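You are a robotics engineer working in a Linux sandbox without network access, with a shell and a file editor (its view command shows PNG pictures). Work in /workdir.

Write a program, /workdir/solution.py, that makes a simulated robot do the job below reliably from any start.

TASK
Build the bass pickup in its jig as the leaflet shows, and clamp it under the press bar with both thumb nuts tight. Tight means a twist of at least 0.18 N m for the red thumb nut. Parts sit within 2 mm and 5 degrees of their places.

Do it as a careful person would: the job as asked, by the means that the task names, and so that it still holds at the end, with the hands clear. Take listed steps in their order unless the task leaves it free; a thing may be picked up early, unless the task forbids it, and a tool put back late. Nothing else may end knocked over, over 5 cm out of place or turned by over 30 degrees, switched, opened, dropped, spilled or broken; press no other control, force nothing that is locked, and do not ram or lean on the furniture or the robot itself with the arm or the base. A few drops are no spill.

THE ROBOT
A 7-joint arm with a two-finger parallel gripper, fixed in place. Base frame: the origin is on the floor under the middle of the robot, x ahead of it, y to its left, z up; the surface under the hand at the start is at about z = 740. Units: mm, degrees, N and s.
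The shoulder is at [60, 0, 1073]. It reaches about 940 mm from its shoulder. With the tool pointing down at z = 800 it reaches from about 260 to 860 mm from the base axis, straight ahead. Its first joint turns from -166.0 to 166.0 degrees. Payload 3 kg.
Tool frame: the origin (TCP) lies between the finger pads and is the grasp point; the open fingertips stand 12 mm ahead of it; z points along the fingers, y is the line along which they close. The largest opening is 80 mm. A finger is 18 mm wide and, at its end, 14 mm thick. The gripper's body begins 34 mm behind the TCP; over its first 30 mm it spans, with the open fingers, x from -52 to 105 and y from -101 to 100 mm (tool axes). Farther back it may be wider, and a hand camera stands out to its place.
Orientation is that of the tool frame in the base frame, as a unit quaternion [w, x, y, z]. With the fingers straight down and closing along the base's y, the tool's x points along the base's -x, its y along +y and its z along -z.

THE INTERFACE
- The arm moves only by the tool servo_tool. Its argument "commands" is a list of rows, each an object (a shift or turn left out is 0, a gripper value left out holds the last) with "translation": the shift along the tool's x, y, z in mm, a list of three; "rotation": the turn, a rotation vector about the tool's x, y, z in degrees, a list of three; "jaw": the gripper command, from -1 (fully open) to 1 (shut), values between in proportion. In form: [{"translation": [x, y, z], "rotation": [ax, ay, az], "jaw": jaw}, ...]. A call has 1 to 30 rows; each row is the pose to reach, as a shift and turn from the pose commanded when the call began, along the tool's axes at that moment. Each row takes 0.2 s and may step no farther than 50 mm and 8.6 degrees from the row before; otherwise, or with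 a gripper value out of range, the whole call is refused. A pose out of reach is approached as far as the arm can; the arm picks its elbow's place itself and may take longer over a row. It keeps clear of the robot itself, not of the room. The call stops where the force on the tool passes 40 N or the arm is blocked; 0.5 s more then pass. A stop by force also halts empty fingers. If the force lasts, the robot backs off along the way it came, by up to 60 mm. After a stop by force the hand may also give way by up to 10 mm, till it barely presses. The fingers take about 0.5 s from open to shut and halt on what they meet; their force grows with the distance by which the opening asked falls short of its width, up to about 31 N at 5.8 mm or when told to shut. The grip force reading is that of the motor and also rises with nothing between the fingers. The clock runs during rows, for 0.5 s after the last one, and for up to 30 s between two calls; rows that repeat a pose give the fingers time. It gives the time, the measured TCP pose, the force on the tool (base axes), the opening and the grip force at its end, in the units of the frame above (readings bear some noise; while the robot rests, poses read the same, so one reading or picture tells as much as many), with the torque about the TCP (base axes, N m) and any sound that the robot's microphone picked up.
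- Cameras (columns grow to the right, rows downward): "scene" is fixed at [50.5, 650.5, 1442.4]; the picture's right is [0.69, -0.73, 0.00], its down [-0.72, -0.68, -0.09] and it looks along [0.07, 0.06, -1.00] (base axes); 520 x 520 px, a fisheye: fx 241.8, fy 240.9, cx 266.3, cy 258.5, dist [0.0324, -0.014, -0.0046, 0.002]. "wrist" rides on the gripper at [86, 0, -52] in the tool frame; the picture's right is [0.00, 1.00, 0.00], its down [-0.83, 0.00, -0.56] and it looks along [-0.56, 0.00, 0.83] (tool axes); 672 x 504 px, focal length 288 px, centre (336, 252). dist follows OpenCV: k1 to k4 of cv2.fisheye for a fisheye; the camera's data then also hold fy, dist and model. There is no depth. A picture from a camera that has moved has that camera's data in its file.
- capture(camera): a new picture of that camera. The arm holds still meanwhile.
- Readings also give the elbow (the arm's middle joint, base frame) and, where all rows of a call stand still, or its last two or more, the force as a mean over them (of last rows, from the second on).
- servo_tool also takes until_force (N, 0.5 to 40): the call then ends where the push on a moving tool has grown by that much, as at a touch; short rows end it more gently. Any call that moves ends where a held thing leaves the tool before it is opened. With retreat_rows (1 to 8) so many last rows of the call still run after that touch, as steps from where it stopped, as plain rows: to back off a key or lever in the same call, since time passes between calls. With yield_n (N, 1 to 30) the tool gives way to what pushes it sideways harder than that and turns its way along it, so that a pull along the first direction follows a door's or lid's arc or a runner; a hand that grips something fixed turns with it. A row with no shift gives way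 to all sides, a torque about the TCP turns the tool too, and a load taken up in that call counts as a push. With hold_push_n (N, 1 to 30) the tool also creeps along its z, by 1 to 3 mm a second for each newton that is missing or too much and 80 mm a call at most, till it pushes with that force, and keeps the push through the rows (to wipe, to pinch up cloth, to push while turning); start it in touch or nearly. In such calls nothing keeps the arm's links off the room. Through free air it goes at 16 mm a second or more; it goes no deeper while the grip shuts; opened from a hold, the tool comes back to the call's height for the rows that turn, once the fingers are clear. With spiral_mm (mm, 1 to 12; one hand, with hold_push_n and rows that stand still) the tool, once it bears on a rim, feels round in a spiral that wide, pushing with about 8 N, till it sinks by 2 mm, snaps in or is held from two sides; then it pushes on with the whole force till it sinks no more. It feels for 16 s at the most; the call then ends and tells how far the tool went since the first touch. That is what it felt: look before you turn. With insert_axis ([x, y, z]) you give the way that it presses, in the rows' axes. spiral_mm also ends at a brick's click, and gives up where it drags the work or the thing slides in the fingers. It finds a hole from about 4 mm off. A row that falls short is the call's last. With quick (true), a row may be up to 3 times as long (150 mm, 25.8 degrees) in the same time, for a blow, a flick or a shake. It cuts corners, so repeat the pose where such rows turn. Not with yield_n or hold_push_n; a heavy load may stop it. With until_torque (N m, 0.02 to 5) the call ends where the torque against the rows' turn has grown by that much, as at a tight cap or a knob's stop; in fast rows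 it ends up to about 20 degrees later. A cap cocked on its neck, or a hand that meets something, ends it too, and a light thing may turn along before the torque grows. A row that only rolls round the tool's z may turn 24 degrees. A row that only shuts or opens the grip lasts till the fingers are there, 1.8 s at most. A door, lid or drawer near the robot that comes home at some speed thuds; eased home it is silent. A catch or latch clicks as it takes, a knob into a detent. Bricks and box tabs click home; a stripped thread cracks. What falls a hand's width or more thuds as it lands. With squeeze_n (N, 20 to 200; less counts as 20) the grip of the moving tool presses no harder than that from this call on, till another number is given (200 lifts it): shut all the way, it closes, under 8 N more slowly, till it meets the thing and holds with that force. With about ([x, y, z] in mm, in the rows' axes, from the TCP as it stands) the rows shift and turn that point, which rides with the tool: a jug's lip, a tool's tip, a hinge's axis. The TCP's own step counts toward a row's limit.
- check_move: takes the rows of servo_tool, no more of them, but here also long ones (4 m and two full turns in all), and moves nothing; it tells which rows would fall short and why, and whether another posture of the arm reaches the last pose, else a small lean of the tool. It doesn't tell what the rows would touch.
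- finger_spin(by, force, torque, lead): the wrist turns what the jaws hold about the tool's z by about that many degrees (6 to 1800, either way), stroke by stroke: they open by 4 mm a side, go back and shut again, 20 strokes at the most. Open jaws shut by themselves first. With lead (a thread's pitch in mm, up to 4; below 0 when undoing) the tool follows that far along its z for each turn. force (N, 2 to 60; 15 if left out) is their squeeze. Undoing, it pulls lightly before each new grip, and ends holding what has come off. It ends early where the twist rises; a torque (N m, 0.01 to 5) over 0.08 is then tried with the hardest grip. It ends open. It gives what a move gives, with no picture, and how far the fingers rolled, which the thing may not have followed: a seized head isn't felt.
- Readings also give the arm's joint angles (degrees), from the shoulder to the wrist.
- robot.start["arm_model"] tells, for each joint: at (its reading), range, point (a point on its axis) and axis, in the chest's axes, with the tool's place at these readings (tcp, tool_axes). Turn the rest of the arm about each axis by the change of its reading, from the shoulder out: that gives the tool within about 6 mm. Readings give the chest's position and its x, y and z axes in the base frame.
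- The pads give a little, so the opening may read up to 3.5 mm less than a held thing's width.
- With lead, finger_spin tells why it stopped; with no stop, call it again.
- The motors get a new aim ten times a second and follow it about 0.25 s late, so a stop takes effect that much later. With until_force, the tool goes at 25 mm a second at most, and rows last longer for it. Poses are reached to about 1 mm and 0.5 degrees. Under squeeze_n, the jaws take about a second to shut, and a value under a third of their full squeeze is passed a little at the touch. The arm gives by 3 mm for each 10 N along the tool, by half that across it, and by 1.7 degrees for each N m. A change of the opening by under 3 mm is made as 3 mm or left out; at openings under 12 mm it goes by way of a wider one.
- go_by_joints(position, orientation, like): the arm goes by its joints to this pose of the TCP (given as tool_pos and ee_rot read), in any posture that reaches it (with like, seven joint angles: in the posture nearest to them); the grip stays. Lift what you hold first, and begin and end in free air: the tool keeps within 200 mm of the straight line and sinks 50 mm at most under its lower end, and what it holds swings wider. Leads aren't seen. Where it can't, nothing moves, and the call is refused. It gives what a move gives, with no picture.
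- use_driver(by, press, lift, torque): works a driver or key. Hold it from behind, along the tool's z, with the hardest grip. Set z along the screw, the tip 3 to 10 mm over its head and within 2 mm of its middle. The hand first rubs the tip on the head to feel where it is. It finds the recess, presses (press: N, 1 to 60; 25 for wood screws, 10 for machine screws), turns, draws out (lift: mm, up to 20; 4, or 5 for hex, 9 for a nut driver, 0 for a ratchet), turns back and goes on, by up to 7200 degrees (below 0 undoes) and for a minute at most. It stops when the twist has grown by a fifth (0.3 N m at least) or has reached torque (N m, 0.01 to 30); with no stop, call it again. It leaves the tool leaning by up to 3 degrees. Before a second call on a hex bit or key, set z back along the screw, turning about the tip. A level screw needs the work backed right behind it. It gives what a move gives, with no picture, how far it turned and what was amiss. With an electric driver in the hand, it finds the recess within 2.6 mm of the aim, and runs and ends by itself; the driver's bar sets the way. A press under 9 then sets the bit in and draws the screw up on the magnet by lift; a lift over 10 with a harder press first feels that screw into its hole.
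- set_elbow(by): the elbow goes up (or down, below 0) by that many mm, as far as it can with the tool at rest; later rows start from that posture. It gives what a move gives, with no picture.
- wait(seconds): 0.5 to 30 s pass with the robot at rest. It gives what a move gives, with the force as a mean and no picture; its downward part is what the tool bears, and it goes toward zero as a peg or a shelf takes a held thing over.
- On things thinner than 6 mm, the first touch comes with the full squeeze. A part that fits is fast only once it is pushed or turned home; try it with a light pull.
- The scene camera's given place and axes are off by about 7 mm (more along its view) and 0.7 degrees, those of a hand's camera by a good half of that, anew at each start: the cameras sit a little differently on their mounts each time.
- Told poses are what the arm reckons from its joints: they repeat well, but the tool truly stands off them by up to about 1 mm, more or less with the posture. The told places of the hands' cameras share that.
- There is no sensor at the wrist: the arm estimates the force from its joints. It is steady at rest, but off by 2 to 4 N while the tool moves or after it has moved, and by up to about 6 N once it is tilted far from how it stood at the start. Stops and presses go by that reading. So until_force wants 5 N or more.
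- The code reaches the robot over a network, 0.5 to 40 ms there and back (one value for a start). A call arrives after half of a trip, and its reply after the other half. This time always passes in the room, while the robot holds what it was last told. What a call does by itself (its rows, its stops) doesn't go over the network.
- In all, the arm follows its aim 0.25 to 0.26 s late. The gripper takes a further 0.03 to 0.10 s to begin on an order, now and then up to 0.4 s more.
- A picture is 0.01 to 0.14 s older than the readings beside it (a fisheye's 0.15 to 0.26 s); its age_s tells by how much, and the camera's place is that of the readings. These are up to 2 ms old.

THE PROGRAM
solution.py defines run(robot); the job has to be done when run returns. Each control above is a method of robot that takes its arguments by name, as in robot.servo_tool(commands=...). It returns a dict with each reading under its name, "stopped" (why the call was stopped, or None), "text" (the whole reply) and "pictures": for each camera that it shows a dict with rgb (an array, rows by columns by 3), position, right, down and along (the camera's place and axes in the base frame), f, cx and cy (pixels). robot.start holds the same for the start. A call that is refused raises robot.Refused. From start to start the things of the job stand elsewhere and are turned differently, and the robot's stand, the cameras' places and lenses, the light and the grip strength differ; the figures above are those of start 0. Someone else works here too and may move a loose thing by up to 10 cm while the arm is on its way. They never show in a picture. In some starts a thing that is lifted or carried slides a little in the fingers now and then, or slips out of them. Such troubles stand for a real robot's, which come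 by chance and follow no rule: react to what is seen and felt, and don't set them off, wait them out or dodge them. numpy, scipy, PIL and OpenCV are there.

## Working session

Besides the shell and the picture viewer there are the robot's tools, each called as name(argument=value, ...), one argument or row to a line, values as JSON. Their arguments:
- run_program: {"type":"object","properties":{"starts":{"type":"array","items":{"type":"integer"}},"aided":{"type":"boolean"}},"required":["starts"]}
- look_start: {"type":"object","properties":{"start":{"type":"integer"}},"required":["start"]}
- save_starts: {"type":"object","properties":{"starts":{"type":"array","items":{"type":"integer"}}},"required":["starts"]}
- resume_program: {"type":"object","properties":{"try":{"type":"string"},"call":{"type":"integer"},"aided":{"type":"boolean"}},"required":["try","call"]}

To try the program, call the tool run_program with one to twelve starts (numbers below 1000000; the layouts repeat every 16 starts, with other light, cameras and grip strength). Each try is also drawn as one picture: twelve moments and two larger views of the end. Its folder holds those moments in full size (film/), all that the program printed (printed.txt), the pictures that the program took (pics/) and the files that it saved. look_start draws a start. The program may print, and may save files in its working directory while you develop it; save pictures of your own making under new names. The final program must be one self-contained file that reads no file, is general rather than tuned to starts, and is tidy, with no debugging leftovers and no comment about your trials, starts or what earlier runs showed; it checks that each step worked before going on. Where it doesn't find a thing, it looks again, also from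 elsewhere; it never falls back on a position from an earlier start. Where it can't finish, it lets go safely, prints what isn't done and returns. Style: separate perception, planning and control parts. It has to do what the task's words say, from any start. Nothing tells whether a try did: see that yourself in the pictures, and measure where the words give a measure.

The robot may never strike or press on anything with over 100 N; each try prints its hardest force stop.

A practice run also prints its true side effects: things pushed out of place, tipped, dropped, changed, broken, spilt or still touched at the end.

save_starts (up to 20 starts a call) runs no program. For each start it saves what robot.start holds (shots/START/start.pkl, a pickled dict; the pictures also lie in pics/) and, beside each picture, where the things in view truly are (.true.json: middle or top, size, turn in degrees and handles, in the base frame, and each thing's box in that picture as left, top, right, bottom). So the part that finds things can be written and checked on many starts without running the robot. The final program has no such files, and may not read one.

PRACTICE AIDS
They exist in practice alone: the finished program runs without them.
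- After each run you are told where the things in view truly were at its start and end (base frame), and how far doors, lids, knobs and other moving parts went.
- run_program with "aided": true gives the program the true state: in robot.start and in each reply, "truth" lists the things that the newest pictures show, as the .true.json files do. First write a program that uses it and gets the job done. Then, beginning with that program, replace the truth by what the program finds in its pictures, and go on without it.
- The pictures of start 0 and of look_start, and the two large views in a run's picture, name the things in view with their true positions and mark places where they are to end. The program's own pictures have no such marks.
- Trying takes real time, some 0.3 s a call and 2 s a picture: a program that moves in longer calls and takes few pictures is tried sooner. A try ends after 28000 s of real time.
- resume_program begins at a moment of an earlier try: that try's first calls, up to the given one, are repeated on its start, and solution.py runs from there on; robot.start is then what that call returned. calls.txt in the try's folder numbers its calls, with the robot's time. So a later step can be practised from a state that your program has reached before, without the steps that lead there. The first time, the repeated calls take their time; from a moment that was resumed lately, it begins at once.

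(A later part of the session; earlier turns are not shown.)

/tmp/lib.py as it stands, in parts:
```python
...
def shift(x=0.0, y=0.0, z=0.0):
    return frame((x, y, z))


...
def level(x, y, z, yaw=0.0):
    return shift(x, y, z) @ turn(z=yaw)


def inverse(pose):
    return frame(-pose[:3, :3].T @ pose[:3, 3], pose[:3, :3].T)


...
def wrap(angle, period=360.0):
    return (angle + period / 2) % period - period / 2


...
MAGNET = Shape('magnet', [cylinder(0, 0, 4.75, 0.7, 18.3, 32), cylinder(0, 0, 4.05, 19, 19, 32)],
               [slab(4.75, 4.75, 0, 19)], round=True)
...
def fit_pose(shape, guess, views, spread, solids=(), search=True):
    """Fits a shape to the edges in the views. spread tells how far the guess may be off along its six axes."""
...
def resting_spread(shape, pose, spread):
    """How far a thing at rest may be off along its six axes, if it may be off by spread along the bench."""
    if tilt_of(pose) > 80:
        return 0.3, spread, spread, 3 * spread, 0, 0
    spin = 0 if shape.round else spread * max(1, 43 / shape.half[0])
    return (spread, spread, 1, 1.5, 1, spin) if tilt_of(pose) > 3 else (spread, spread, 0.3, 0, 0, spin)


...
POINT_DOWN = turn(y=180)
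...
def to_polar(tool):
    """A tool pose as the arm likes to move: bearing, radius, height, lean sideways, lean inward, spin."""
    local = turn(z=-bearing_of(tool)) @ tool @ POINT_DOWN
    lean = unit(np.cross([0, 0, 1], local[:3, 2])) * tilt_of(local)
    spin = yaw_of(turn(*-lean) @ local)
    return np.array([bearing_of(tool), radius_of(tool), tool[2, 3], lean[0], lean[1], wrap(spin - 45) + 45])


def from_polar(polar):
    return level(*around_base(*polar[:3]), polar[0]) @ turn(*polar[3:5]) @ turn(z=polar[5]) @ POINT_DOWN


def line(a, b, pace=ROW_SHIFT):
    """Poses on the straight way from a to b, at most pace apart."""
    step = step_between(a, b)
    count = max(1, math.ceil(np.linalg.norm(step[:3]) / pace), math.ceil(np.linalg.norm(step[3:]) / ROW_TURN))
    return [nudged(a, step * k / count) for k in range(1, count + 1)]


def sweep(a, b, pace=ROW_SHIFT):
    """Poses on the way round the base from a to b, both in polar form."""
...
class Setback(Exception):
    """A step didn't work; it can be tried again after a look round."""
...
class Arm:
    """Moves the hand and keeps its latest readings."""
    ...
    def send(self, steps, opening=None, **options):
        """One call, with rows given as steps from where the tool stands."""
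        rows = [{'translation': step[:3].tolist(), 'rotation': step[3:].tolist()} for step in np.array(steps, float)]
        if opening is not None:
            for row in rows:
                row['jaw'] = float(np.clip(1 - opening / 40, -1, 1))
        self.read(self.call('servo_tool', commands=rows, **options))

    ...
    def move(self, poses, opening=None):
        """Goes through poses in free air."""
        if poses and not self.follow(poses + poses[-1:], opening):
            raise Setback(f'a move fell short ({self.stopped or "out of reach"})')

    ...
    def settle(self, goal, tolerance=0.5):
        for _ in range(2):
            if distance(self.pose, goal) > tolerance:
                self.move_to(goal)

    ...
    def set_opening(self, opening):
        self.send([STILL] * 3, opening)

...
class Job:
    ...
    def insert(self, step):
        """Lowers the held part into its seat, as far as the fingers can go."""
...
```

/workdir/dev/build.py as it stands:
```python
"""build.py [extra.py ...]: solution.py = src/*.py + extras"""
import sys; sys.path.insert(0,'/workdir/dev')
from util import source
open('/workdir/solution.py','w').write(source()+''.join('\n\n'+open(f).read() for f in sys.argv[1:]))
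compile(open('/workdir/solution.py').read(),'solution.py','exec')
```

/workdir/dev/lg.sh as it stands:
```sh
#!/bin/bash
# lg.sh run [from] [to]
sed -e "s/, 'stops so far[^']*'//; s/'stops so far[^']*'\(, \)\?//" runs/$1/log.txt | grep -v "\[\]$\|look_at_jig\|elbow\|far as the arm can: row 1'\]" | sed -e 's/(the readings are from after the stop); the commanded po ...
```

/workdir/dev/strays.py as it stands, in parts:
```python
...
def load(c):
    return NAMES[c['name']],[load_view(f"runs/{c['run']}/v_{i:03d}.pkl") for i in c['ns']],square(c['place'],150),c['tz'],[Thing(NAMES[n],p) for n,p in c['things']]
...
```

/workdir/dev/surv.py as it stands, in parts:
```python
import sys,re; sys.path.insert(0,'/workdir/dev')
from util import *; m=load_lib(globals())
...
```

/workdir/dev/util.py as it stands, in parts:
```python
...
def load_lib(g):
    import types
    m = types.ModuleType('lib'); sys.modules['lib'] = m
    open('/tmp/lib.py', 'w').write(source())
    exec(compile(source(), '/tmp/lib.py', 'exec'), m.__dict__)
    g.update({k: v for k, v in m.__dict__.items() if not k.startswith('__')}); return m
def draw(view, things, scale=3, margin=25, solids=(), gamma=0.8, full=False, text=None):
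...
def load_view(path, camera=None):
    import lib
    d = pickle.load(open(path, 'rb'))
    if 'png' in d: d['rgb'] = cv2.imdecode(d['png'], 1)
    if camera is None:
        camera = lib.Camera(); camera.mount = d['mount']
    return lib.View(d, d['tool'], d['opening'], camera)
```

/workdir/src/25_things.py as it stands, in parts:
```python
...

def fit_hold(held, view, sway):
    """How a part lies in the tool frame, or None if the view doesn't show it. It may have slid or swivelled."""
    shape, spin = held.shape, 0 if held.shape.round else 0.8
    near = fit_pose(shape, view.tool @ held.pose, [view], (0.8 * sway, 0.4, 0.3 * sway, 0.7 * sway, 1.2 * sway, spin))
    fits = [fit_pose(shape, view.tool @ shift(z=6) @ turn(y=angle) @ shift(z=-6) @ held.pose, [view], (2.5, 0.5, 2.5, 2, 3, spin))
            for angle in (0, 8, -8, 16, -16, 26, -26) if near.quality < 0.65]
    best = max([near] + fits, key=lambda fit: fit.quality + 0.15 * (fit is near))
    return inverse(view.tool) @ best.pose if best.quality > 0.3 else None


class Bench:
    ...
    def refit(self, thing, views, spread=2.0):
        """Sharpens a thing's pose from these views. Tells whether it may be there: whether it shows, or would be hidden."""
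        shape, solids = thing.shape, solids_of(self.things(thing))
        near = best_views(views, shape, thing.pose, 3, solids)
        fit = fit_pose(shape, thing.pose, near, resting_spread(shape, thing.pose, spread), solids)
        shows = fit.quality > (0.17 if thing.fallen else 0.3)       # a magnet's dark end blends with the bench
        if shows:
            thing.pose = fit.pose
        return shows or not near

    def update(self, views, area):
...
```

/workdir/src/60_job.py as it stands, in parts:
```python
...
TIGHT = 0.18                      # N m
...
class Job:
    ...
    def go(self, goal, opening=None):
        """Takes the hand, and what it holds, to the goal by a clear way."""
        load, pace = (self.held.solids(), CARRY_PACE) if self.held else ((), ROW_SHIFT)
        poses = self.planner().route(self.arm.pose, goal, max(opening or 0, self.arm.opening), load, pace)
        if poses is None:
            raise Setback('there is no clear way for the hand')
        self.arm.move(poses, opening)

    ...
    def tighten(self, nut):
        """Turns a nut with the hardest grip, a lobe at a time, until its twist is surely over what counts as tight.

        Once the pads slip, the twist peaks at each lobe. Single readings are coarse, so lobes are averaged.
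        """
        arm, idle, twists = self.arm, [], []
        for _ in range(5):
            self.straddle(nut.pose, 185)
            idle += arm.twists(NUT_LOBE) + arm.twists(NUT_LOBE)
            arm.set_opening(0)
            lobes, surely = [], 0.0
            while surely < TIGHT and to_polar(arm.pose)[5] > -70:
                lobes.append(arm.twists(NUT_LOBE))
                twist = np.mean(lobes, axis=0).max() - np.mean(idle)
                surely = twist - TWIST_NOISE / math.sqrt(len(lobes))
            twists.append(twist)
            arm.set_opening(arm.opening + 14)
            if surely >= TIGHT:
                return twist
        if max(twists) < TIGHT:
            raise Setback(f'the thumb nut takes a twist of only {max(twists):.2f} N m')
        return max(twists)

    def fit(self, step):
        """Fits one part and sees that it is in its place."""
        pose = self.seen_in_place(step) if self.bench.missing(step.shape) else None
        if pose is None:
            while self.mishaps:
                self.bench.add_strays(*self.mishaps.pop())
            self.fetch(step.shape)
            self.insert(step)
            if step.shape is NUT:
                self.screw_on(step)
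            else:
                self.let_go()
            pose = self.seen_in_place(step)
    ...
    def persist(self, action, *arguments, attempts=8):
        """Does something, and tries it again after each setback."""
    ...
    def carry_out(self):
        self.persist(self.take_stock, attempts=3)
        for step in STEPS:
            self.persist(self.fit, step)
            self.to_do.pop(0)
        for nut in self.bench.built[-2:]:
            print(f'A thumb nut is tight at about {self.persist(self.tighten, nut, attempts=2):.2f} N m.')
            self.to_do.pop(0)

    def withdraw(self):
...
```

View /workdir/runs/022_start111/film.png

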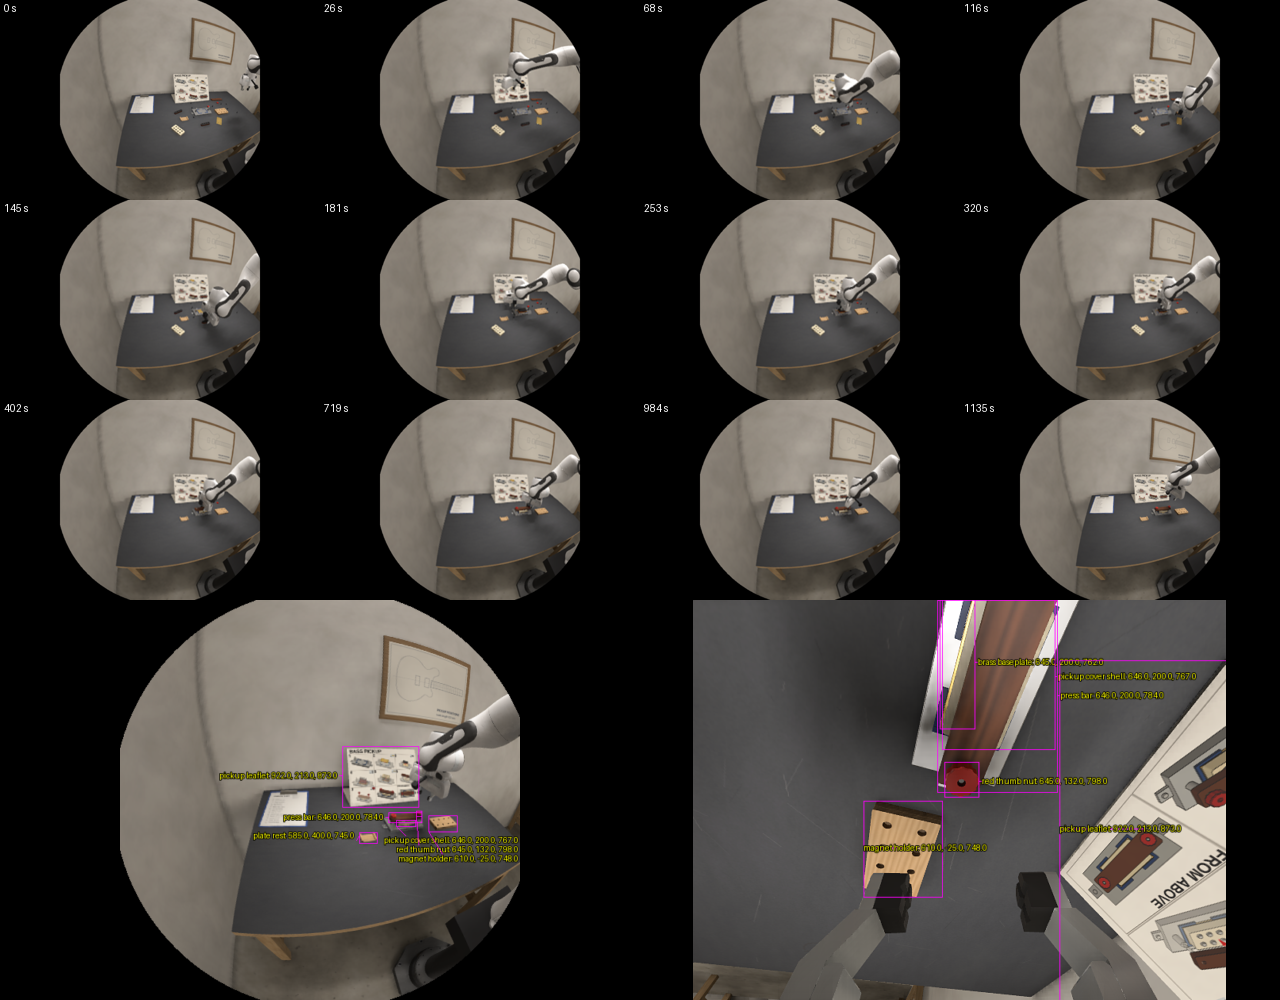

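```bash
cd /workdir; ls -la dev/x*.py | awk '{print $5,$8,$9}'; cat dev/x8.py | head -60; ls runs | grep -v "^0[12][0-9]_" | head -30; ls runs | grep "^01[0-7]"| tr '\n' ' '
```

```text
4286 00:55 dev/x1.py
1073 01:00 dev/x2.py
1139 01:16 dev/x3.py
1389 01:24 dev/x4.py
1068 01:35 dev/x5.py
1559 03:16 dev/x6.py
1734 05:41 dev/x7.py
1455 06:27 dev/x8.py
735 00:53 dev/x_survey.py
1611 01:00 dev/xlib.py
4387 01:00 dev/xpick.py
import pickle
def nut(arm):
    r = arm.robot.capture(camera='wrist')
    return min([t for t in r['truth'] if 'nut' in t['name']], key=lambda t: math.dist(t['centre'][:2], arm.pose[:2, 3]))['yaw']
def run(robot):
    arm = Arm(robot); data = {}; where = np.array([645.1, 32.2, 807.3])
    def goto(spin):
        arm.set_opening(42)
        goal = from_polar(np.r_[to_polar(level(*where) @ POINT_DOWN)[:3], 0, 0, spin])
        up = shift(z=10) @ arm.pose
        arm.move(line(arm.pose, up) + sweep(to_polar(up), to_polar(shift(z=10) @ goal)) + line(shift(z=10) @ goal, goal, 5)); arm.settle(goal)
    def stroke(name, step, count, look=True):
        out = []
        for _ in range(count):
            arm.send([np.r_[0, 0, 0, 0, 0, step * r] for r in (0.5, 1, 1)]); out.append((arm.joints[6], arm.torque[2], nut(arm) if look else 0))
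            if look and step > 0 and len(out) > 1 and abs(wrap(out[-1][2] - out[-2][2])) < 0.35 * step: break
        data[name] = np.array(out); pickle.dump(data, open('data.pkl', 'wb'))
        if look: print(name, ' '.join('%.0f' % y for a, t, y in out), flush=True)
        return len(out) < count
    for k in range(6):
        goto(185); arm.set_opening(0)
        if stroke(f'run{k}', 10, 26): break
    for k in range(5):
        goto(60); arm.set_opening(0); stroke(f'undo{k}', -15, 4)
        goto(185); stroke(f'idle{k}', 3, 12, False); arm.set_opening(0); stroke(f'do{k}', 3, 30)
    arm.set_opening(42)
002_start0
003_start0
003_start3
004_start0
005_start0
005_start1
005_start2
005_start3
005_start4
005_start5
005_start6
005_start7
006_start10
006_start11
006_start12
006_start13
006_start14
006_start15
006_start8
006_start9
007_start8
008_start8
009_start8
010_start8 011_start8 012_start0 013_start17 013_start18 013_start19 013_start20 014_start17 015_start21 015_start22 015_start23 015_start24 015_start25 015_start26 015_start27 015_start28 015_start29 015_start30 015_start31 015_start32 016_start26 017_start26 
```

```bash
cd /workdir; W=200 dev/lg.sh 022_start106 | sed -n '/left the tool/,$p' | grep -v "^lined\|^aside\|^lower\|^recover\|^fit(" | head -30 | cut -c1-170
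```

```text
* t205 [689.1 256.6 836.7] F [-1.1 -0.8 -1. ] o 0.0 ['stopped in row 5: the held thing left the tool; the commanded pose is now the measured one']
!! Setback('a move fell short (stopped in row 5: the held thing left the tool; the commanded pose is now the measured one)')
look_around([689.1 256.6 836.7]) #125 -> [2]
take(coil@[731.4 233.5 740. ]/y142/t0, G[20.9 -1.1 19.2] y-0 t11 o36) #133
fit refit v54 coil q0.82 s1.00 [ 0.  -0.1  0.3 -0.  -0.   0.2]
fit refit v55 coil q0.82 s1.00 [-0.5  0.1  0.2 -0.  -0.  -0.1]
fit fit_hold v56 coil q0.80 s0.97 [-0.1  0.3 -0.1 -1.  -0.1  0.6] -> True
set_down() #141
* t237 [701.6 231.8 759.5] F [-0.9  1.7 -0.8] o 22.2 ["stopped in row 11: touch"] -> 3.5
take(coil@[720.  240.  740.1]/y-150/t0, G[-0.  0. 21.] y0 t0 o36) #145
fit refit v57 coil q0.74 s1.00 [ 0.5 -0.1  0.   0.   0.  -0.4]
fit refit v58 coil q0.85 s1.00 [-0.2  0.2 -0.   0.  -0.  -0.1]
fit fit_hold v59 coil q0.77 s0.93 [ 0.3  0.1  0.  -0.   0.  -0. ] -> True
insert(coil) #153
fit fit_hold v60 coil q0.85 s0.93 [ 0.1  0.  -0.  -0.  -0.1  0. ]
seen_in_place(coil) #159
fit look_at_seat v61 coil q0.85 s1.00 [ 0.1 -0.3 -0.6  0.3 -0.1 -0. ]
fit look_at_seat v61 coil q0.85 s1.00 [-0.4 -0.3 -0.   0.   0.   0.1] -> [634.2  99.9 759.4]
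take(coil@[689.  284.2 740.1]/y26/t0, G[-0.  0. 21.] y0 t0 o36) #161
fit refit v62 coil q0.78 s1.00 [-0.6  1.1 -0.1  0.   0.  -0.1]
fit refit v63 coil q0.79 s1.00 [ 0.7 -0.7  0.1  0.  -0.  -0. ]
fit fit_hold v64 coil q0.80 s0.94 [ 0.1  0.1  0.  -0.  -0.1  0.2] -> True
insert(coil) #169
fit fit_hold v65 coil q0.78 s0.94 [0. 0. 0. 0. 0. 0.]
seen_in_place(coil) #174
fit look_at_seat v66 coil q0.80 s1.00 [-0.1 -0.3 -0.5  0.3 -0.1  0.1]
fit look_at_seat v66 coil q0.80 s1.00 [-0.5 -0.3 -0.   0.   0.   0.1] -> [656.6  99.8 759.4]
take(magnet@[558.8 137.8 740.1]/y0/t0, G[-0. -0. 23.] y75 t0 o24) #176
fit refit v67 magnet q0.44 s1.00 [ 0.1  0.1 -0.   0.   0.  -0. ]
fit refit v68 magnet q0.46 s1.00 [ 0.1  0.4 -0.  -0.   0.   0. ]
```

```bash
cd /workdir; W=200 dev/lg.sh 022_start106 | grep -B4 -A3 "^!!.*no longer" | grep -v "^lined\|^aside\|^lower\|^recover\|^fit(" | cut -c1-170; cat runs/017_start26/printed.txt | head -20; cat runs/016_start26/printed.txt | head; cat dev/x7.py
```

```text
fit look_at_seat v101 magnet q0.61 s0.69 [-0.1  0.  -0.  -0.   0.   0. ] -> [656.6 109.2 759.4]
take(magnet@[ 829.6 -163.9  740.1]/y0/t0, G[-0.5 -2.  21.4] y75 t20 o24) #293
fit refit v102 magnet q0.27 s1.00 [-0.7 -1.5 -0.1  0.  -0.  -0. ]
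!! Setback('the magnet is no longer where it was')
look_around([ 828.8 -166.3  780.1]) #297 -> [2]
take(magnet@[ 829.6 -164.   740.1]/y0/t0, G[-0.5 -2.  21.4] y75 t20 o24) #305
fit refit v107 magnet q0.30 s1.00 [-0.4 -0.5 -0.1  0.  -0.   0. ]
!! Setback('the magnet is no longer where it was')
look_around([ 828.5 -166.3  781.2]) #309 -> [2]
take(magnet@[ 829.6 -164.   740.1]/y0/t0, G[-0.5 -2.  16.9] y75 t20 o24) #317
fit refit v112 magnet q0.29 s1.00 [ 0.5  1.3  0.1  0.  -0.  -0. ]
!! Setback('the magnet is no longer where it was')
look_around([ 828.8 -165.3  781.4]) #321 -> [2]
run0 -174 176 166 156 146 136 126 116 106 96 87 77 66 56 47 37 26 17 7 -3 -13 -22 -32 -42 -51 -60
run1 -70 -80 -91 -101 -111 -121 -131 -141 -151 -161 -171 179 169 159 149 139 129 119 109 99 89 79 68 58 48 38
run2 28 18 8 -2 -12 -22 -32 -42 -52 -62 -72 -82 -92 -102 -112 -122 -132 -142 -152 -162 -172 178 168 158 149 138
run3 129 119 109 99 89 79 69 59 50 40 30 20 10 1 -9 -19 -29 -39 -49 -59 -69 -79 -88 -98 -108 -118
run4 -128 -128
undo0 -117 -102 -86 -72
do0 -75 -78 -81 -84 -87 -90 -93 -96 -99 -102 -105 -108 -111 -114 -117 -120 -123 -125 -128 -131 -133 -135 -135
undo1 -120 -105 -90 -75
do1 -78 -80 -83 -86 -89 -92 -96 -99 -101 -104 -107 -110 -113 -116 -119 -122 -124 -127 -129 -132 -134 -136 -137
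undo2 -137 -134 -118 -103
do2 -106 -109 -112 -115 -118 -121 -124 -127 -129 -132 -134 -136 -137
undo3 -137 -133 -118 -103
do3 -106 -109 -111 -115 -116
undo4 -101 -86 -71 -56
do4 -59 -63 -65 -68 -71 -74 -77 -80 -84 -87 -90 -92 -95 -98 -101 -105 -108 -110 -113 -116 -119 -121 -122
[645.1  32.2 807.3] -152.0
undo0 -152 -152 -151 -151 -151 -151 -150 -150
do0 -150 -150 -151 -151 -151 -151 -151 -151 -151 -151 -151 -151 -151 -152 -152 -152 -152 -152 -152 -152 -152 -152 -152 -152 -152 -153 -153 -153 -153 -153 -153 -153 -153 -153 -153 -153 -153 -153 -153 -154
undo1 -153 -153 -153 -153 -153 -152 -152 -152
do1 -152 -152 -152 -152 -152 -152 -152 -152 -152 -153 -153 -153 -153 -153 -153 -153 -153 -153 -153 -154 -154 -154 -154 -154 -154 -154 -154 -154 -154 -154 -154 -154 -154 -155 -155 -155 -155 -155 -155 -155
undo2 -155 -154 -154 -154 -154 -154 -153 -153
do2 -153 -153 -153 -154 -154 -154 -154 -154 -154 -154 -154 -154 -154 -154 -154 -154 -154 -155 -155 -155 -155 -155 -155 -155 -155 -155 -155 -155 -155 -155 -155 -155 -156 -156 -156 -156 -156 -156 -156 -156
undo3 -156 -156 -155 -155 -155 -155 -154 -154
do3 -154 -154 -155 -155 -155 -155 -155 -155 -155 -155 -155 -155 -155 -155 -155 -155 -155 -156 -156 -156 -156 -156 -156 -156 -156 -156 -156 -157 -157 -157 -157 -157 -157 -157 -157 -157 -157 -157 -157 -157
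fast -157 -157 -157
import pickle
def nut(arm):
    r = arm.robot.capture(camera='wrist')
    return min([t for t in r['truth'] if 'nut' in t['name']], key=lambda t: math.dist(t['centre'][:2], arm.pose[:2, 3]))['yaw']
def run(robot):
    arm = Arm(robot); data = {}; where = arm.pose[:3, 3].copy()
    def goto(spin):
        arm.set_opening(42)
        goal = from_polar(np.r_[to_polar(level(*where) @ POINT_DOWN)[:3], 0, 0, spin])
        up = shift(z=10) @ arm.pose
        arm.move(line(arm.pose, up) + sweep(to_polar(up), to_polar(shift(z=10) @ goal)) + line(shift(z=10) @ goal, goal, 5)); arm.settle(goal)
    def stroke(name, step, count, look=True, rows=(0.5, 1, 1), **k):
        out = []
        for _ in range(count):
            arm.send([np.r_[0, 0, 0, 0, 0, step * r] for r in rows], **k); out.append((arm.joints[6], arm.torque[2], nut(arm) if look else 0))
        data[name] = np.array(out); pickle.dump(data, open('data.pkl', 'wb'))
        if look: print(name, ' '.join('%.0f' % y for a, t, y in out), flush=True)
    print(where, nut(arm))
    for k in range(4):
        goto(60); arm.set_opening(0); stroke(f'undo{k}', -15, 8)
        goto(185); stroke(f'idle{k}', 4, 12, False); arm.set_opening(0); stroke(f'do{k}', 4, 40)
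    goto(185); arm.set_opening(0); stroke('fast', 72, 3, rows=(1 / 3, 2 / 3, 1, 1))
    goto(185); arm.set_opening(0); stroke('slow', 60, 3, rows=np.arange(1, 31) / 30)
    for name, step in (('x+', (2.5, 0, 0)), ('x-', (-2.5, 0, 0)), ('y', (0, 3.5, 0))):
        goto(185); arm.set_opening(0); out = []
        centre = arm.pose
        arm.send([np.r_[step, 0, 0, 0]] * 2)
        stroke(name, 30, 4, rows=np.arange(1, 7) / 6, about=[-s for s in step]); print(arm.force, arm.opening)
    arm.set_opening(42)
```

```bash
cd /workdir; ls runs/017_start26 runs/016_start26 | head -20; python3 - <<'E'
import pickle,numpy as np
np.set_printoptions(precision=2,suppress=True,linewidth=200)
d=pickle.load(open('runs/017_start26/data.pkl','rb'))
print({k:len(v) for k,v in d.items()})
a=np.vstack([d[f'do{k}'] for k in range(3)])
for lo in range(-75,-140,-6):
    s=a[(a[:,2]<=lo)&(a[:,2]>lo-6)]
    if len(s): print(lo,len(s),s[:,1].mean().round(3),s[:,1].std().round(3))
idle=np.vstack([d[f'idle{k}'] for k in range(5)]); print('idle',idle[:,1].mean(),idle[:,1].std())
r=np.vstack([d[f'run{k}'] for k in range(4)]); print('run',r[:,1].mean(),r[:,1].std())
d=pickle.load(open('runs/016_start26/data.pkl','rb'))
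for k in ('do0','do1','do2','do3','idle0','idle1','undo0','undo1'): print(k,d[k][:,1].mean().round(3),d[k][:,1].std().round(3))
E
grep -n "finger_spin" runs/022_start101/calls.txt; grep -h "tight at\|only" runs/01[89]_*/printed.txt runs/02*/printed.txt | grep -o "0\.[0-9]*" | sort | uniq -c | tr '\n' ' ' | tr -s ' '
```

```text
runs/016_start26:
calls.txt
data.pkl
film
film.png
printed.txt
solution.py

runs/017_start26:
calls.txt
data.pkl
film
film.png
printed.txt
solution.py
{'run0': 26, 'run1': 26, 'run2': 26, 'run3': 26, 'run4': 2, 'undo0': 4, 'idle0': 12, 'do0': 23, 'undo1': 4, 'idle1': 12, 'do1': 23, 'undo2': 4, 'idle2': 12, 'do2': 13, 'undo3': 4, 'idle3': 12, 'do3': 5, 'undo4': 4, 'idle4': 12, 'do4': 23}
-75 4 -0.072 0.084
-81 4 -0.098 0.049
-87 4 -0.11 0.046
-93 3 -0.063 0.012
-99 5 -0.05 0.021
-105 6 -0.017 0.037
-111 6 -0.053 0.044
-117 6 0.007 0.037
-123 7 0.097 0.089
-129 8 0.121 0.068
-135 6 0.21 0.077
idle -0.07516666666666665 0.04699261171243364
run -0.047211538461538465 0.053213227295209206
do0 0.046 0.077
do1 0.038 0.087
do2 0.039 0.098
do3 0.033 0.09
idle0 -0.103 0.031
idle1 -0.107 0.036
undo0 -0.185 0.076
undo1 -0.154 0.149
307:307 501.1 s finger_spin
308:308 574.7 s finger_spin
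339:339 678.4 s finger_spin
340:340 753.1 s finger_spin
 1 0.17 1 0.18 1 0.19 2 0.20 1 0.21 2 0.24 2 0.25 2 0.26 2 0.27 4 0.28 3 0.29 6 0.30 4 0.31 3 0.32 6 0.33 5 0.34 2 0.35 2 0.36 1 0.37 6 0.38 4 0.39 2 0.40 4 0.41 5 0.42 2 0.44 1 0.45 4 0.46 2 0.47 1 0.48 2 0.49 2 0.55 1 0.56 1 0.62 
```

```bash
cd /workdir; cat > dev/x9.py <<'E'
import pickle
def nut(arm):
    r = arm.robot.capture(camera='wrist')
    return min([t for t in r['truth'] if 'nut' in t['name']], key=lambda t: math.dist(t['centre'][:2], arm.pose[:2, 3]))['yaw']
def run(robot):
    arm = Arm(robot); data = {}; where = np.array([645.8, 407.6, 807.0])
    def goto(spin):
        arm.set_opening(42)
        goal = from_polar(np.r_[to_polar(level(*where) @ POINT_DOWN)[:3], 0, 0, spin])
        up = shift(z=10) @ arm.pose
        arm.move(line(arm.pose, up) + sweep(to_polar(up), to_polar(shift(z=10) @ goal)) + line(shift(z=10) @ goal, goal, 5)); arm.settle(goal)
    def stroke(name, step, count, look=True):
        out = []
        for _ in range(count):
            arm.send([np.r_[0, 0, 0, 0, 0, step * r] for r in (1, 1)]); out.append((arm.joints[6], arm.torque[2], nut(arm) if look else 0))
            if look and step > 0 and len(out) > 1 and abs(wrap(out[-1][2] - out[-2][2])) < 0.35 * step: break
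        data[name] = np.array(out); pickle.dump(data, open('data.pkl', 'wb'))
        if look: print(name, ' '.join('%.0f' % y for a, t, y in out), flush=True)
        return len(out) < count
    for k in range(6):
        goto(185); arm.set_opening(0)
        if k == 0: print([l for l in arm.text.split('\n') if 'grip' in l])
        if stroke(f'run{k}', 7, 37): break
    for k in range(3):
        goto(60); arm.set_opening(0); stroke(f'undo{k}', -15, 4)
        goto(185); stroke(f'idle{k}', 3, 12, False); arm.set_opening(0); stroke(f'do{k}', 3, 30)
    for k in range(5):
        goto(185); stroke(f'free{k}', 5, 12, False); arm.set_opening(0); stroke(f'slip{k}', 5, 48, False); print('after stroke', nut(arm))
    arm.set_opening(42)
E
python3 dev/build.py dev/x9.py
```

```text
(no output)
```

resume_program(
  try="022_start101",
  call=339,
  aided=true,
)

```text
start 101: the program ran to its end; ended at 1377 s after 850 calls; force stops 0; side effects: none; picture: runs/023_start101/film.png
truly, at the start (base frame, mm): brass baseplate middle [437.0, 684.0, 746.0], turned -18.0 degrees; wound coil middle [437.0, 379.0, 747.0], turned -41.0 degrees; wound coil middle [333.0, 480.0, 747.0], turned -16.0 degrees; rod magnet middle [686.0, 488.0, 749.0], turned -16.0 degrees; rod magnet middle [717.0, 522.0, 749.0], turned 19.0 degrees; rod magnet middle [521.0, 426.0, 749.0], turned -37.0 degrees; rod magnet middle [819.0, 78.0, 749.0], turned -24.0 degrees; rod magnet middle [736.0, 406.0, 749.0], turned 18.0 degrees; rod magnet middle [731.0, 132.0, 749.0], turned -127.0 degrees; pickup cover shell middle [233.0, 692.0, 748.0], turned -162.0 degrees; press bar middle [493.0, 210.0, 746.0], turned 145.0 degrees; red thumb nut middle [867.0, 216.0,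 747.0], turned -125.0 degrees; red thumb nut middle [788.0, 316.0, 747.0], turned -32.0 degrees
truly, at the end (base frame, mm): brass baseplate middle [598.0, 456.0, 762.0], turned -45.0 degrees; pickup cover shell middle [598.0, 457.0, 767.0], turned 135.0 degrees; press bar middle [598.0, 456.0, 784.0], turned 135.0 degrees; red thumb nut middle [646.0, 408.0, 798.0], turned -93.0 degrees; red thumb nut middle [549.0, 504.0, 798.0], turned 43.0 degrees; magnet holder middle [732.0, 272.0, 748.0], turned -45.0 degrees; pickup leaflet middle [765.0, 668.0, 873.0], turned -48.0 degrees; plate rest middle [414.0, 555.0, 745.0], turned -45.0 degrees
['grip_width: 25.0', 'gripper_force: 21.0']
run0 -107 -114 -122 -129 -135 -142 -149 -155 -163 -169 -176 178 171 164 157 151 144 137 130 124 117 110 103 96 89 82 75 68 61 54 47 40 33 26 19 12 5
run1 -2 -9 -16 -23 -30 -37 -44 -51 -58 -65 -73 -79 -87 -93 -100 -107 -115 -121 -129 -136 -143 -150 -156 -163 -171 -178 175 168 161 154 147 140 133 126 119 112 105
run2 98 91 84 77 70 64 56 50 42 35 28 21 14 7 1 -6 -14 -20 -27 -34 -41 -48 -55 -62 -69 -76 -83 -90 -97 -104 -111 -118 -125 -132 -139 -146 -153
run3 -160 -167 -174 179 172 165 158 151 143 137 129 122 116 108 101 94 87 80 73 66 59 52 45 38 31 24 17 10 3 -4 -11 -18 -25 -32 -39 -46 -53
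run4 -60 -66 -67
undo0 -54 -39 -24 -9
do0 -13 -16 -19 -22 -25 -28 -31 -34 -37 -40 -43 -46 -49 -52 -55 -58 -61 -64 -66 -69 -72 -75 -77 -77
undo1 -77 -71 -56 -41
do1 -44 -47 -50 -53 -56 -59 -62 -64 -67 -70 -73 -75 -77 -77
undo2 -77 -71 -56 -41
do2 -44 -47 -50 -53 -56 -59 -62 -65 -67 -70 -73 -75 -77 -77
after stroke -81.0
after stroke -85.0
after stroke -88.0
after stroke -90.0
after stroke -93.0
```

```bash
cd /workdir; python3 - <<'E'
import pickle,numpy as np
np.set_printoptions(precision=2,suppress=True,linewidth=200)
d=pickle.load(open('runs/023_start101/data.pkl','rb'))
a=np.vstack([d[f'do{k}'] for k in range(3)])
for lo in range(-30,-80,-6):
    s=a[(a[:,2]<=lo)&(a[:,2]>lo-6)]
    if len(s): print(lo,len(s),s[:,1].mean().round(3),s[:,1].std().round(3))
idle=np.vstack([d[f'idle{k}'] for k in range(3)]); print('idle',idle[:,1].mean(),idle[:,1].std())
r=np.vstack([d[f'run{k}'] for k in range(4)]); print('run',r[:,1].mean(),r[:,1].std())
for k in range(3): x=d[f'do{k}']; print('lag',(np.diff(x[:,0])).round(1)[-12:])
for k in range(5): print('free',d[f'free{k}'][:,1].mean().round(3),'slip',d[f'slip{k}'][:,1].reshape(8,6).mean(0), d[f'slip{k}'][:,1].mean().round(3))
E
```

```text
-30 2 -0.045 0.005
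-36 2 -0.095 0.015
-42 6 0.03 0.077
-48 6 0.063 0.077
-54 6 0.158 0.072
-60 6 0.135 0.07
-66 6 0.15 0.028
-72 12 0.238 0.081
idle 0.10166666666666667 0.095524865872714
run 0.09972972972972974 0.0792528108969145
lag [2.7 2.9 2.8 2.7 2.5 3.  2.4 2.8 2.7 2.7 2.7 2.7]
lag [2.8 2.8 2.4 2.7 2.7 2.7 2.8 2.6 2.8 2.6 2.7 2.7]
lag [2.8 2.6 3.  2.4 2.6 3.  2.5 2.7 2.8 2.5 2.8 2.6]
free 0.088 slip [0.1  0.04 0.23 0.23 0.18 0.15] 0.156
free 0.09 slip [0.11 0.07 0.04 0.17 0.12 0.13] 0.109
free 0.082 slip [0.13 0.06 0.   0.09 0.2  0.17] 0.109
free 0.024 slip [ 0.1   0.06 -0.05 -0.08  0.15  0.15] 0.055
free 0.054 slip [0.14 0.13 0.1  0.03 0.07 0.21] 0.114
```

```bash
cd /workdir; cat > /tmp/p.py <<'E'
import pickle,numpy as np,cv2
np.set_printoptions(precision=2,suppress=True,linewidth=230)
d=pickle.load(open('runs/023_start101/data.pkl','rb'))
im=np.full((700,1200,3),255,np.uint8)
def plot(x,y0,c):
    p=np.c_[(x[:,0]+190)*4,y0-x[:,1]*300].astype(np.int32); cv2.polylines(im,[p],False,c,1,cv2.LINE_AA)
cols=[(255,0,0),(0,150,0),(0,0,255),(0,0,0),(200,0,200)]
for y0 in (120,350,580):
    cv2.line(im,(0,y0),(1200,y0),(180,180,180)); cv2.line(im,(0,y0-60),(1200,y0-60),(220,220,220))
for k in range(4): plot(d[f'run{k}'],120,cols[k])
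for k in range(3): plot(np.vstack([d[f'idle{k}'],d[f'do{k}']]),350,cols[k])
for k in range(5): plot(np.vstack([d[f'free{k}']]),580,cols[k]);plot(np.vstack([d[f'slip{k}']]),580,cols[k])
cv2.imwrite('view/a.png',im)
print(d['run0'][[0,-1],0])
E
python3 /tmp/p.py
```

```text
[-157.9   70.7]
```

View /workdir/view/a.png

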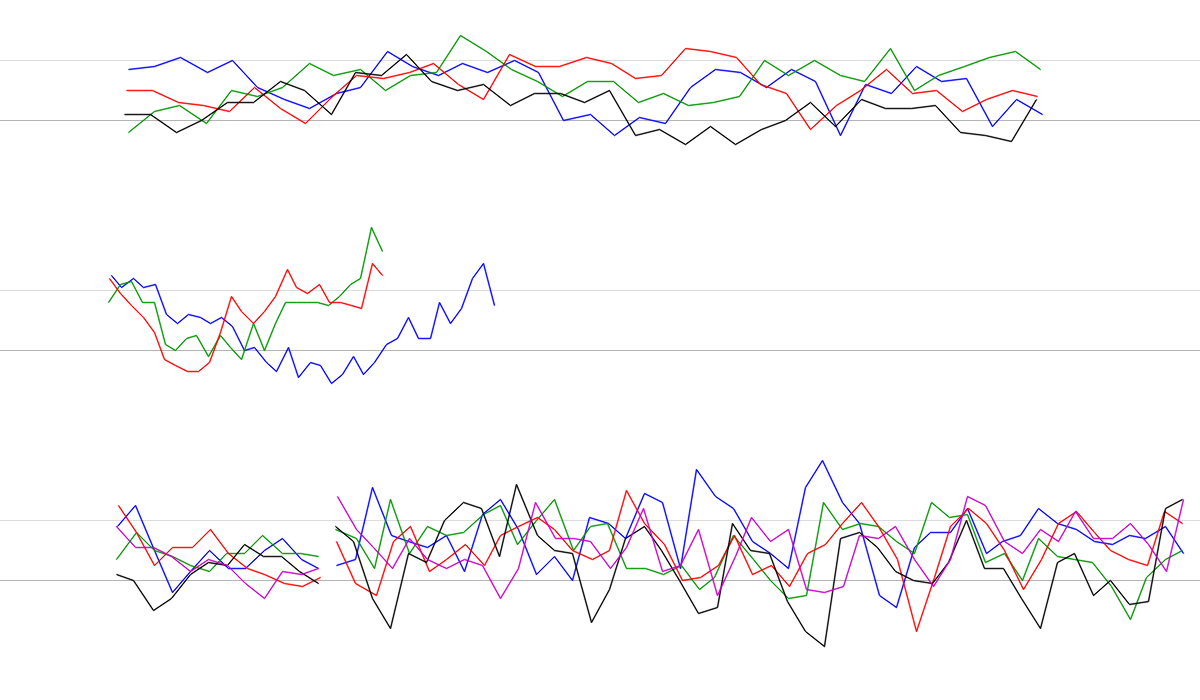

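```bash
cd /workdir; export OMP_NUM_THREADS=1; cat > /tmp/q.py <<'E'
import sys; sys.path.insert(0,'dev')
from util import *; m=load_lib(globals())
ims=[]
for n in (102,107,112,117):
    v=load_view(f'runs/022_start106/v_{n:03d}.pkl'); pose=level(829.6,-164,740.1)
    f=fit_pose(MAGNET,pose,[v],resting_spread(MAGNET,pose,2.0)); print(f.pose[:3,3].round(1),f.quality)
    ims.append(cv2.resize(draw(v,[(MAGNET,f.pose)],4,22,text=f'{n} q{f.quality:.2f}'),(250,300)))
cv2.imwrite('view/a.png',np.hstack(ims)[...,::-1])
E
python3 /tmp/q.py; grep -h "fit refit v[0-9]* magnet" runs/01[89]*/log.txt runs/02*/log.txt | grep -o "q0\.[0-9]" | sort | uniq -c; grep -h "fit fit_hold v[0-9]* magnet" runs/01[89]*/log.txt runs/02*/log.txt | grep -o "q0\.[0-9]" | sort | uniq -c
```

```text
[ 828.9 -165.4  740. ] 0.28089047341702444
[ 829.2 -164.6  740. ] 0.2971724849993943
[ 830.  -162.6  740.2] 0.2861200079168323
[ 829.2 -163.9  740.1] 0.3002198761459375
      3 q0.0
      3 q0.1
      3 q0.2
      7 q0.3
     86 q0.4
    377 q0.5
    333 q0.6
    221 q0.7
     26 q0.8
      1 q0.2
     24 q0.3
    146 q0.4
    191 q0.5
    543 q0.6
    411 q0.7
    168 q0.8
      4 q0.9
```

View /workdir/view/a.png

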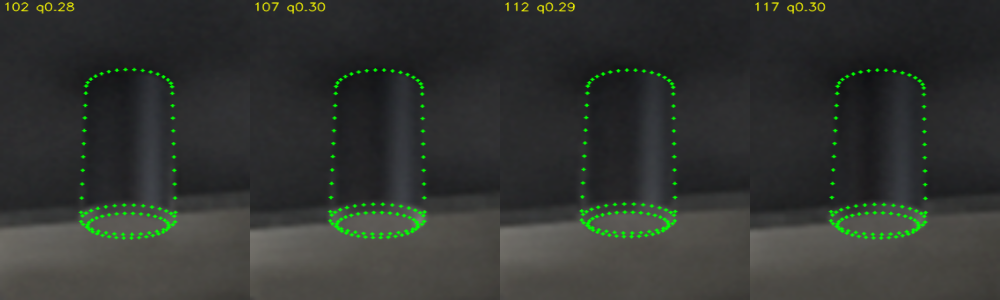

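```bash
cd /workdir; export OMP_NUM_THREADS=1; W=200 dev/lg.sh 021_start11 | grep -B8 -A3 "^\* t1961" | cut -c1-200; python3 - <<'E'
import sys; sys.path.insert(0,'/workdir/dev'); from ed import *
sub('src/25_things.py', '''        shows = fit.quality > (0.17 if thing.fallen else 0.3)       # a magnet's dark end blends with the bench
        if shows:
            thing.pose = fit.pose
        return shows or not near
''', '''        if fit.quality > least_quality(shape):
            thing.pose = fit.pose
        return fit.quality > least_quality(shape) or not near
''')
sub('src/25_things.py', '''    return inverse(view.tool) @ best.pose if best.quality > 0.3 else None
''', '''    return inverse(view.tool) @ best.pose if best.quality > least_quality(shape) else None
''')
sub('src/25_things.py', '''def fit_hold(held, view, sway):
''', '''def least_quality(shape):
    """The quality of a fit from close by that tells a thing is there. Much of a magnet is as dark as the bench."""
    return 0.18 if shape is MAGNET else 0.3


def fit_hold(held, view, sway):
''')
sub('src/60_job.py', '''        """Turns a nut with the hardest grip, a lobe at a time, until its twist is surely over what counts as tight.

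        Once the pads slip, the twist peaks at each lobe. Single readings are coarse, so lobes are averaged.
''', '''        """Turns a nut with the hardest grip, a lobe at a time, until it is surely tight. Gives the twist reached.

        Once the pads slip, the twist peaks at each lobe. Single readings are coarse, so lobes are averaged.
''')
sub('src/60_job.py', '''        if max(twists) < TIGHT:
            raise Setback(f'the thumb nut takes a twist of only {max(twists):.2f} N m')
        return max(twists)
''', '''        return max(twists)

    def clamp(self, slack):
        """Tightens the nuts in the list, and strikes those that are tight off it."""
        for nut in list(slack):
            twist = self.tighten(nut)
            if twist >= TIGHT:
                print(f'A thumb nut is tight at about {twist:.2f} N m.')
                slack.remove(nut)
                self.to_do.pop(0)
        if slack:
            raise Setback('a thumb nut reads too little twist')
        self.go(shift(z=130) @ self.bench.jig.pose @ POINT_DOWN, 80)
''')
sub('src/60_job.py', '''        for nut in self.bench.built[-2:]:
            print(f'A thumb nut is tight at about {self.persist(self.tighten, nut, attempts=2):.2f} N m.')
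            self.to_do.pop(0)
''', '''        self.persist(self.clamp, self.bench.built[-2:], attempts=3)
''')
E
```

```text
fit look_at_seat v377 cover q0.96 s0.31 [ 0.3 -0.   0.  -0.  -0.  -0.1] -> [645.2 200.  758.8]
fit(press bar) #1226
take(press bar@[701.7   4.7 739.8]/y88/t0, G[-0.  0. 15.] y0 t0 o50) #1226
fit refit v378 press bar q0.87 s1.00 [ 0.1  0.3  0.3 -0.  -0.   0.1]
lower(23.5, 2.0) #1230 -> 0.62
fit refit v379 press bar q0.89 s0.69 [-0.1  0.1 -0.4  0.  -0.  -0. ]
fit fit_hold v380 press bar q0.87 s0.57 [-0.1  0.1  0.1 -0.1  0.1  0.3] -> True
DROP press bar [662.7 158.4 830.3] jig frame [-41.4 -17.8  73.9]
* t1961 [691.4  61.7 831.2] F [2.2 1.1 1.3] o 0.0 ['stopped in row 5: the held thing left the tool; the commanded pose is now the measured one']
!! Setback('practice drop of the press bar')
recover() #1239
look_around([691.4  61.8 831.2]) #1241 -> [2]
```

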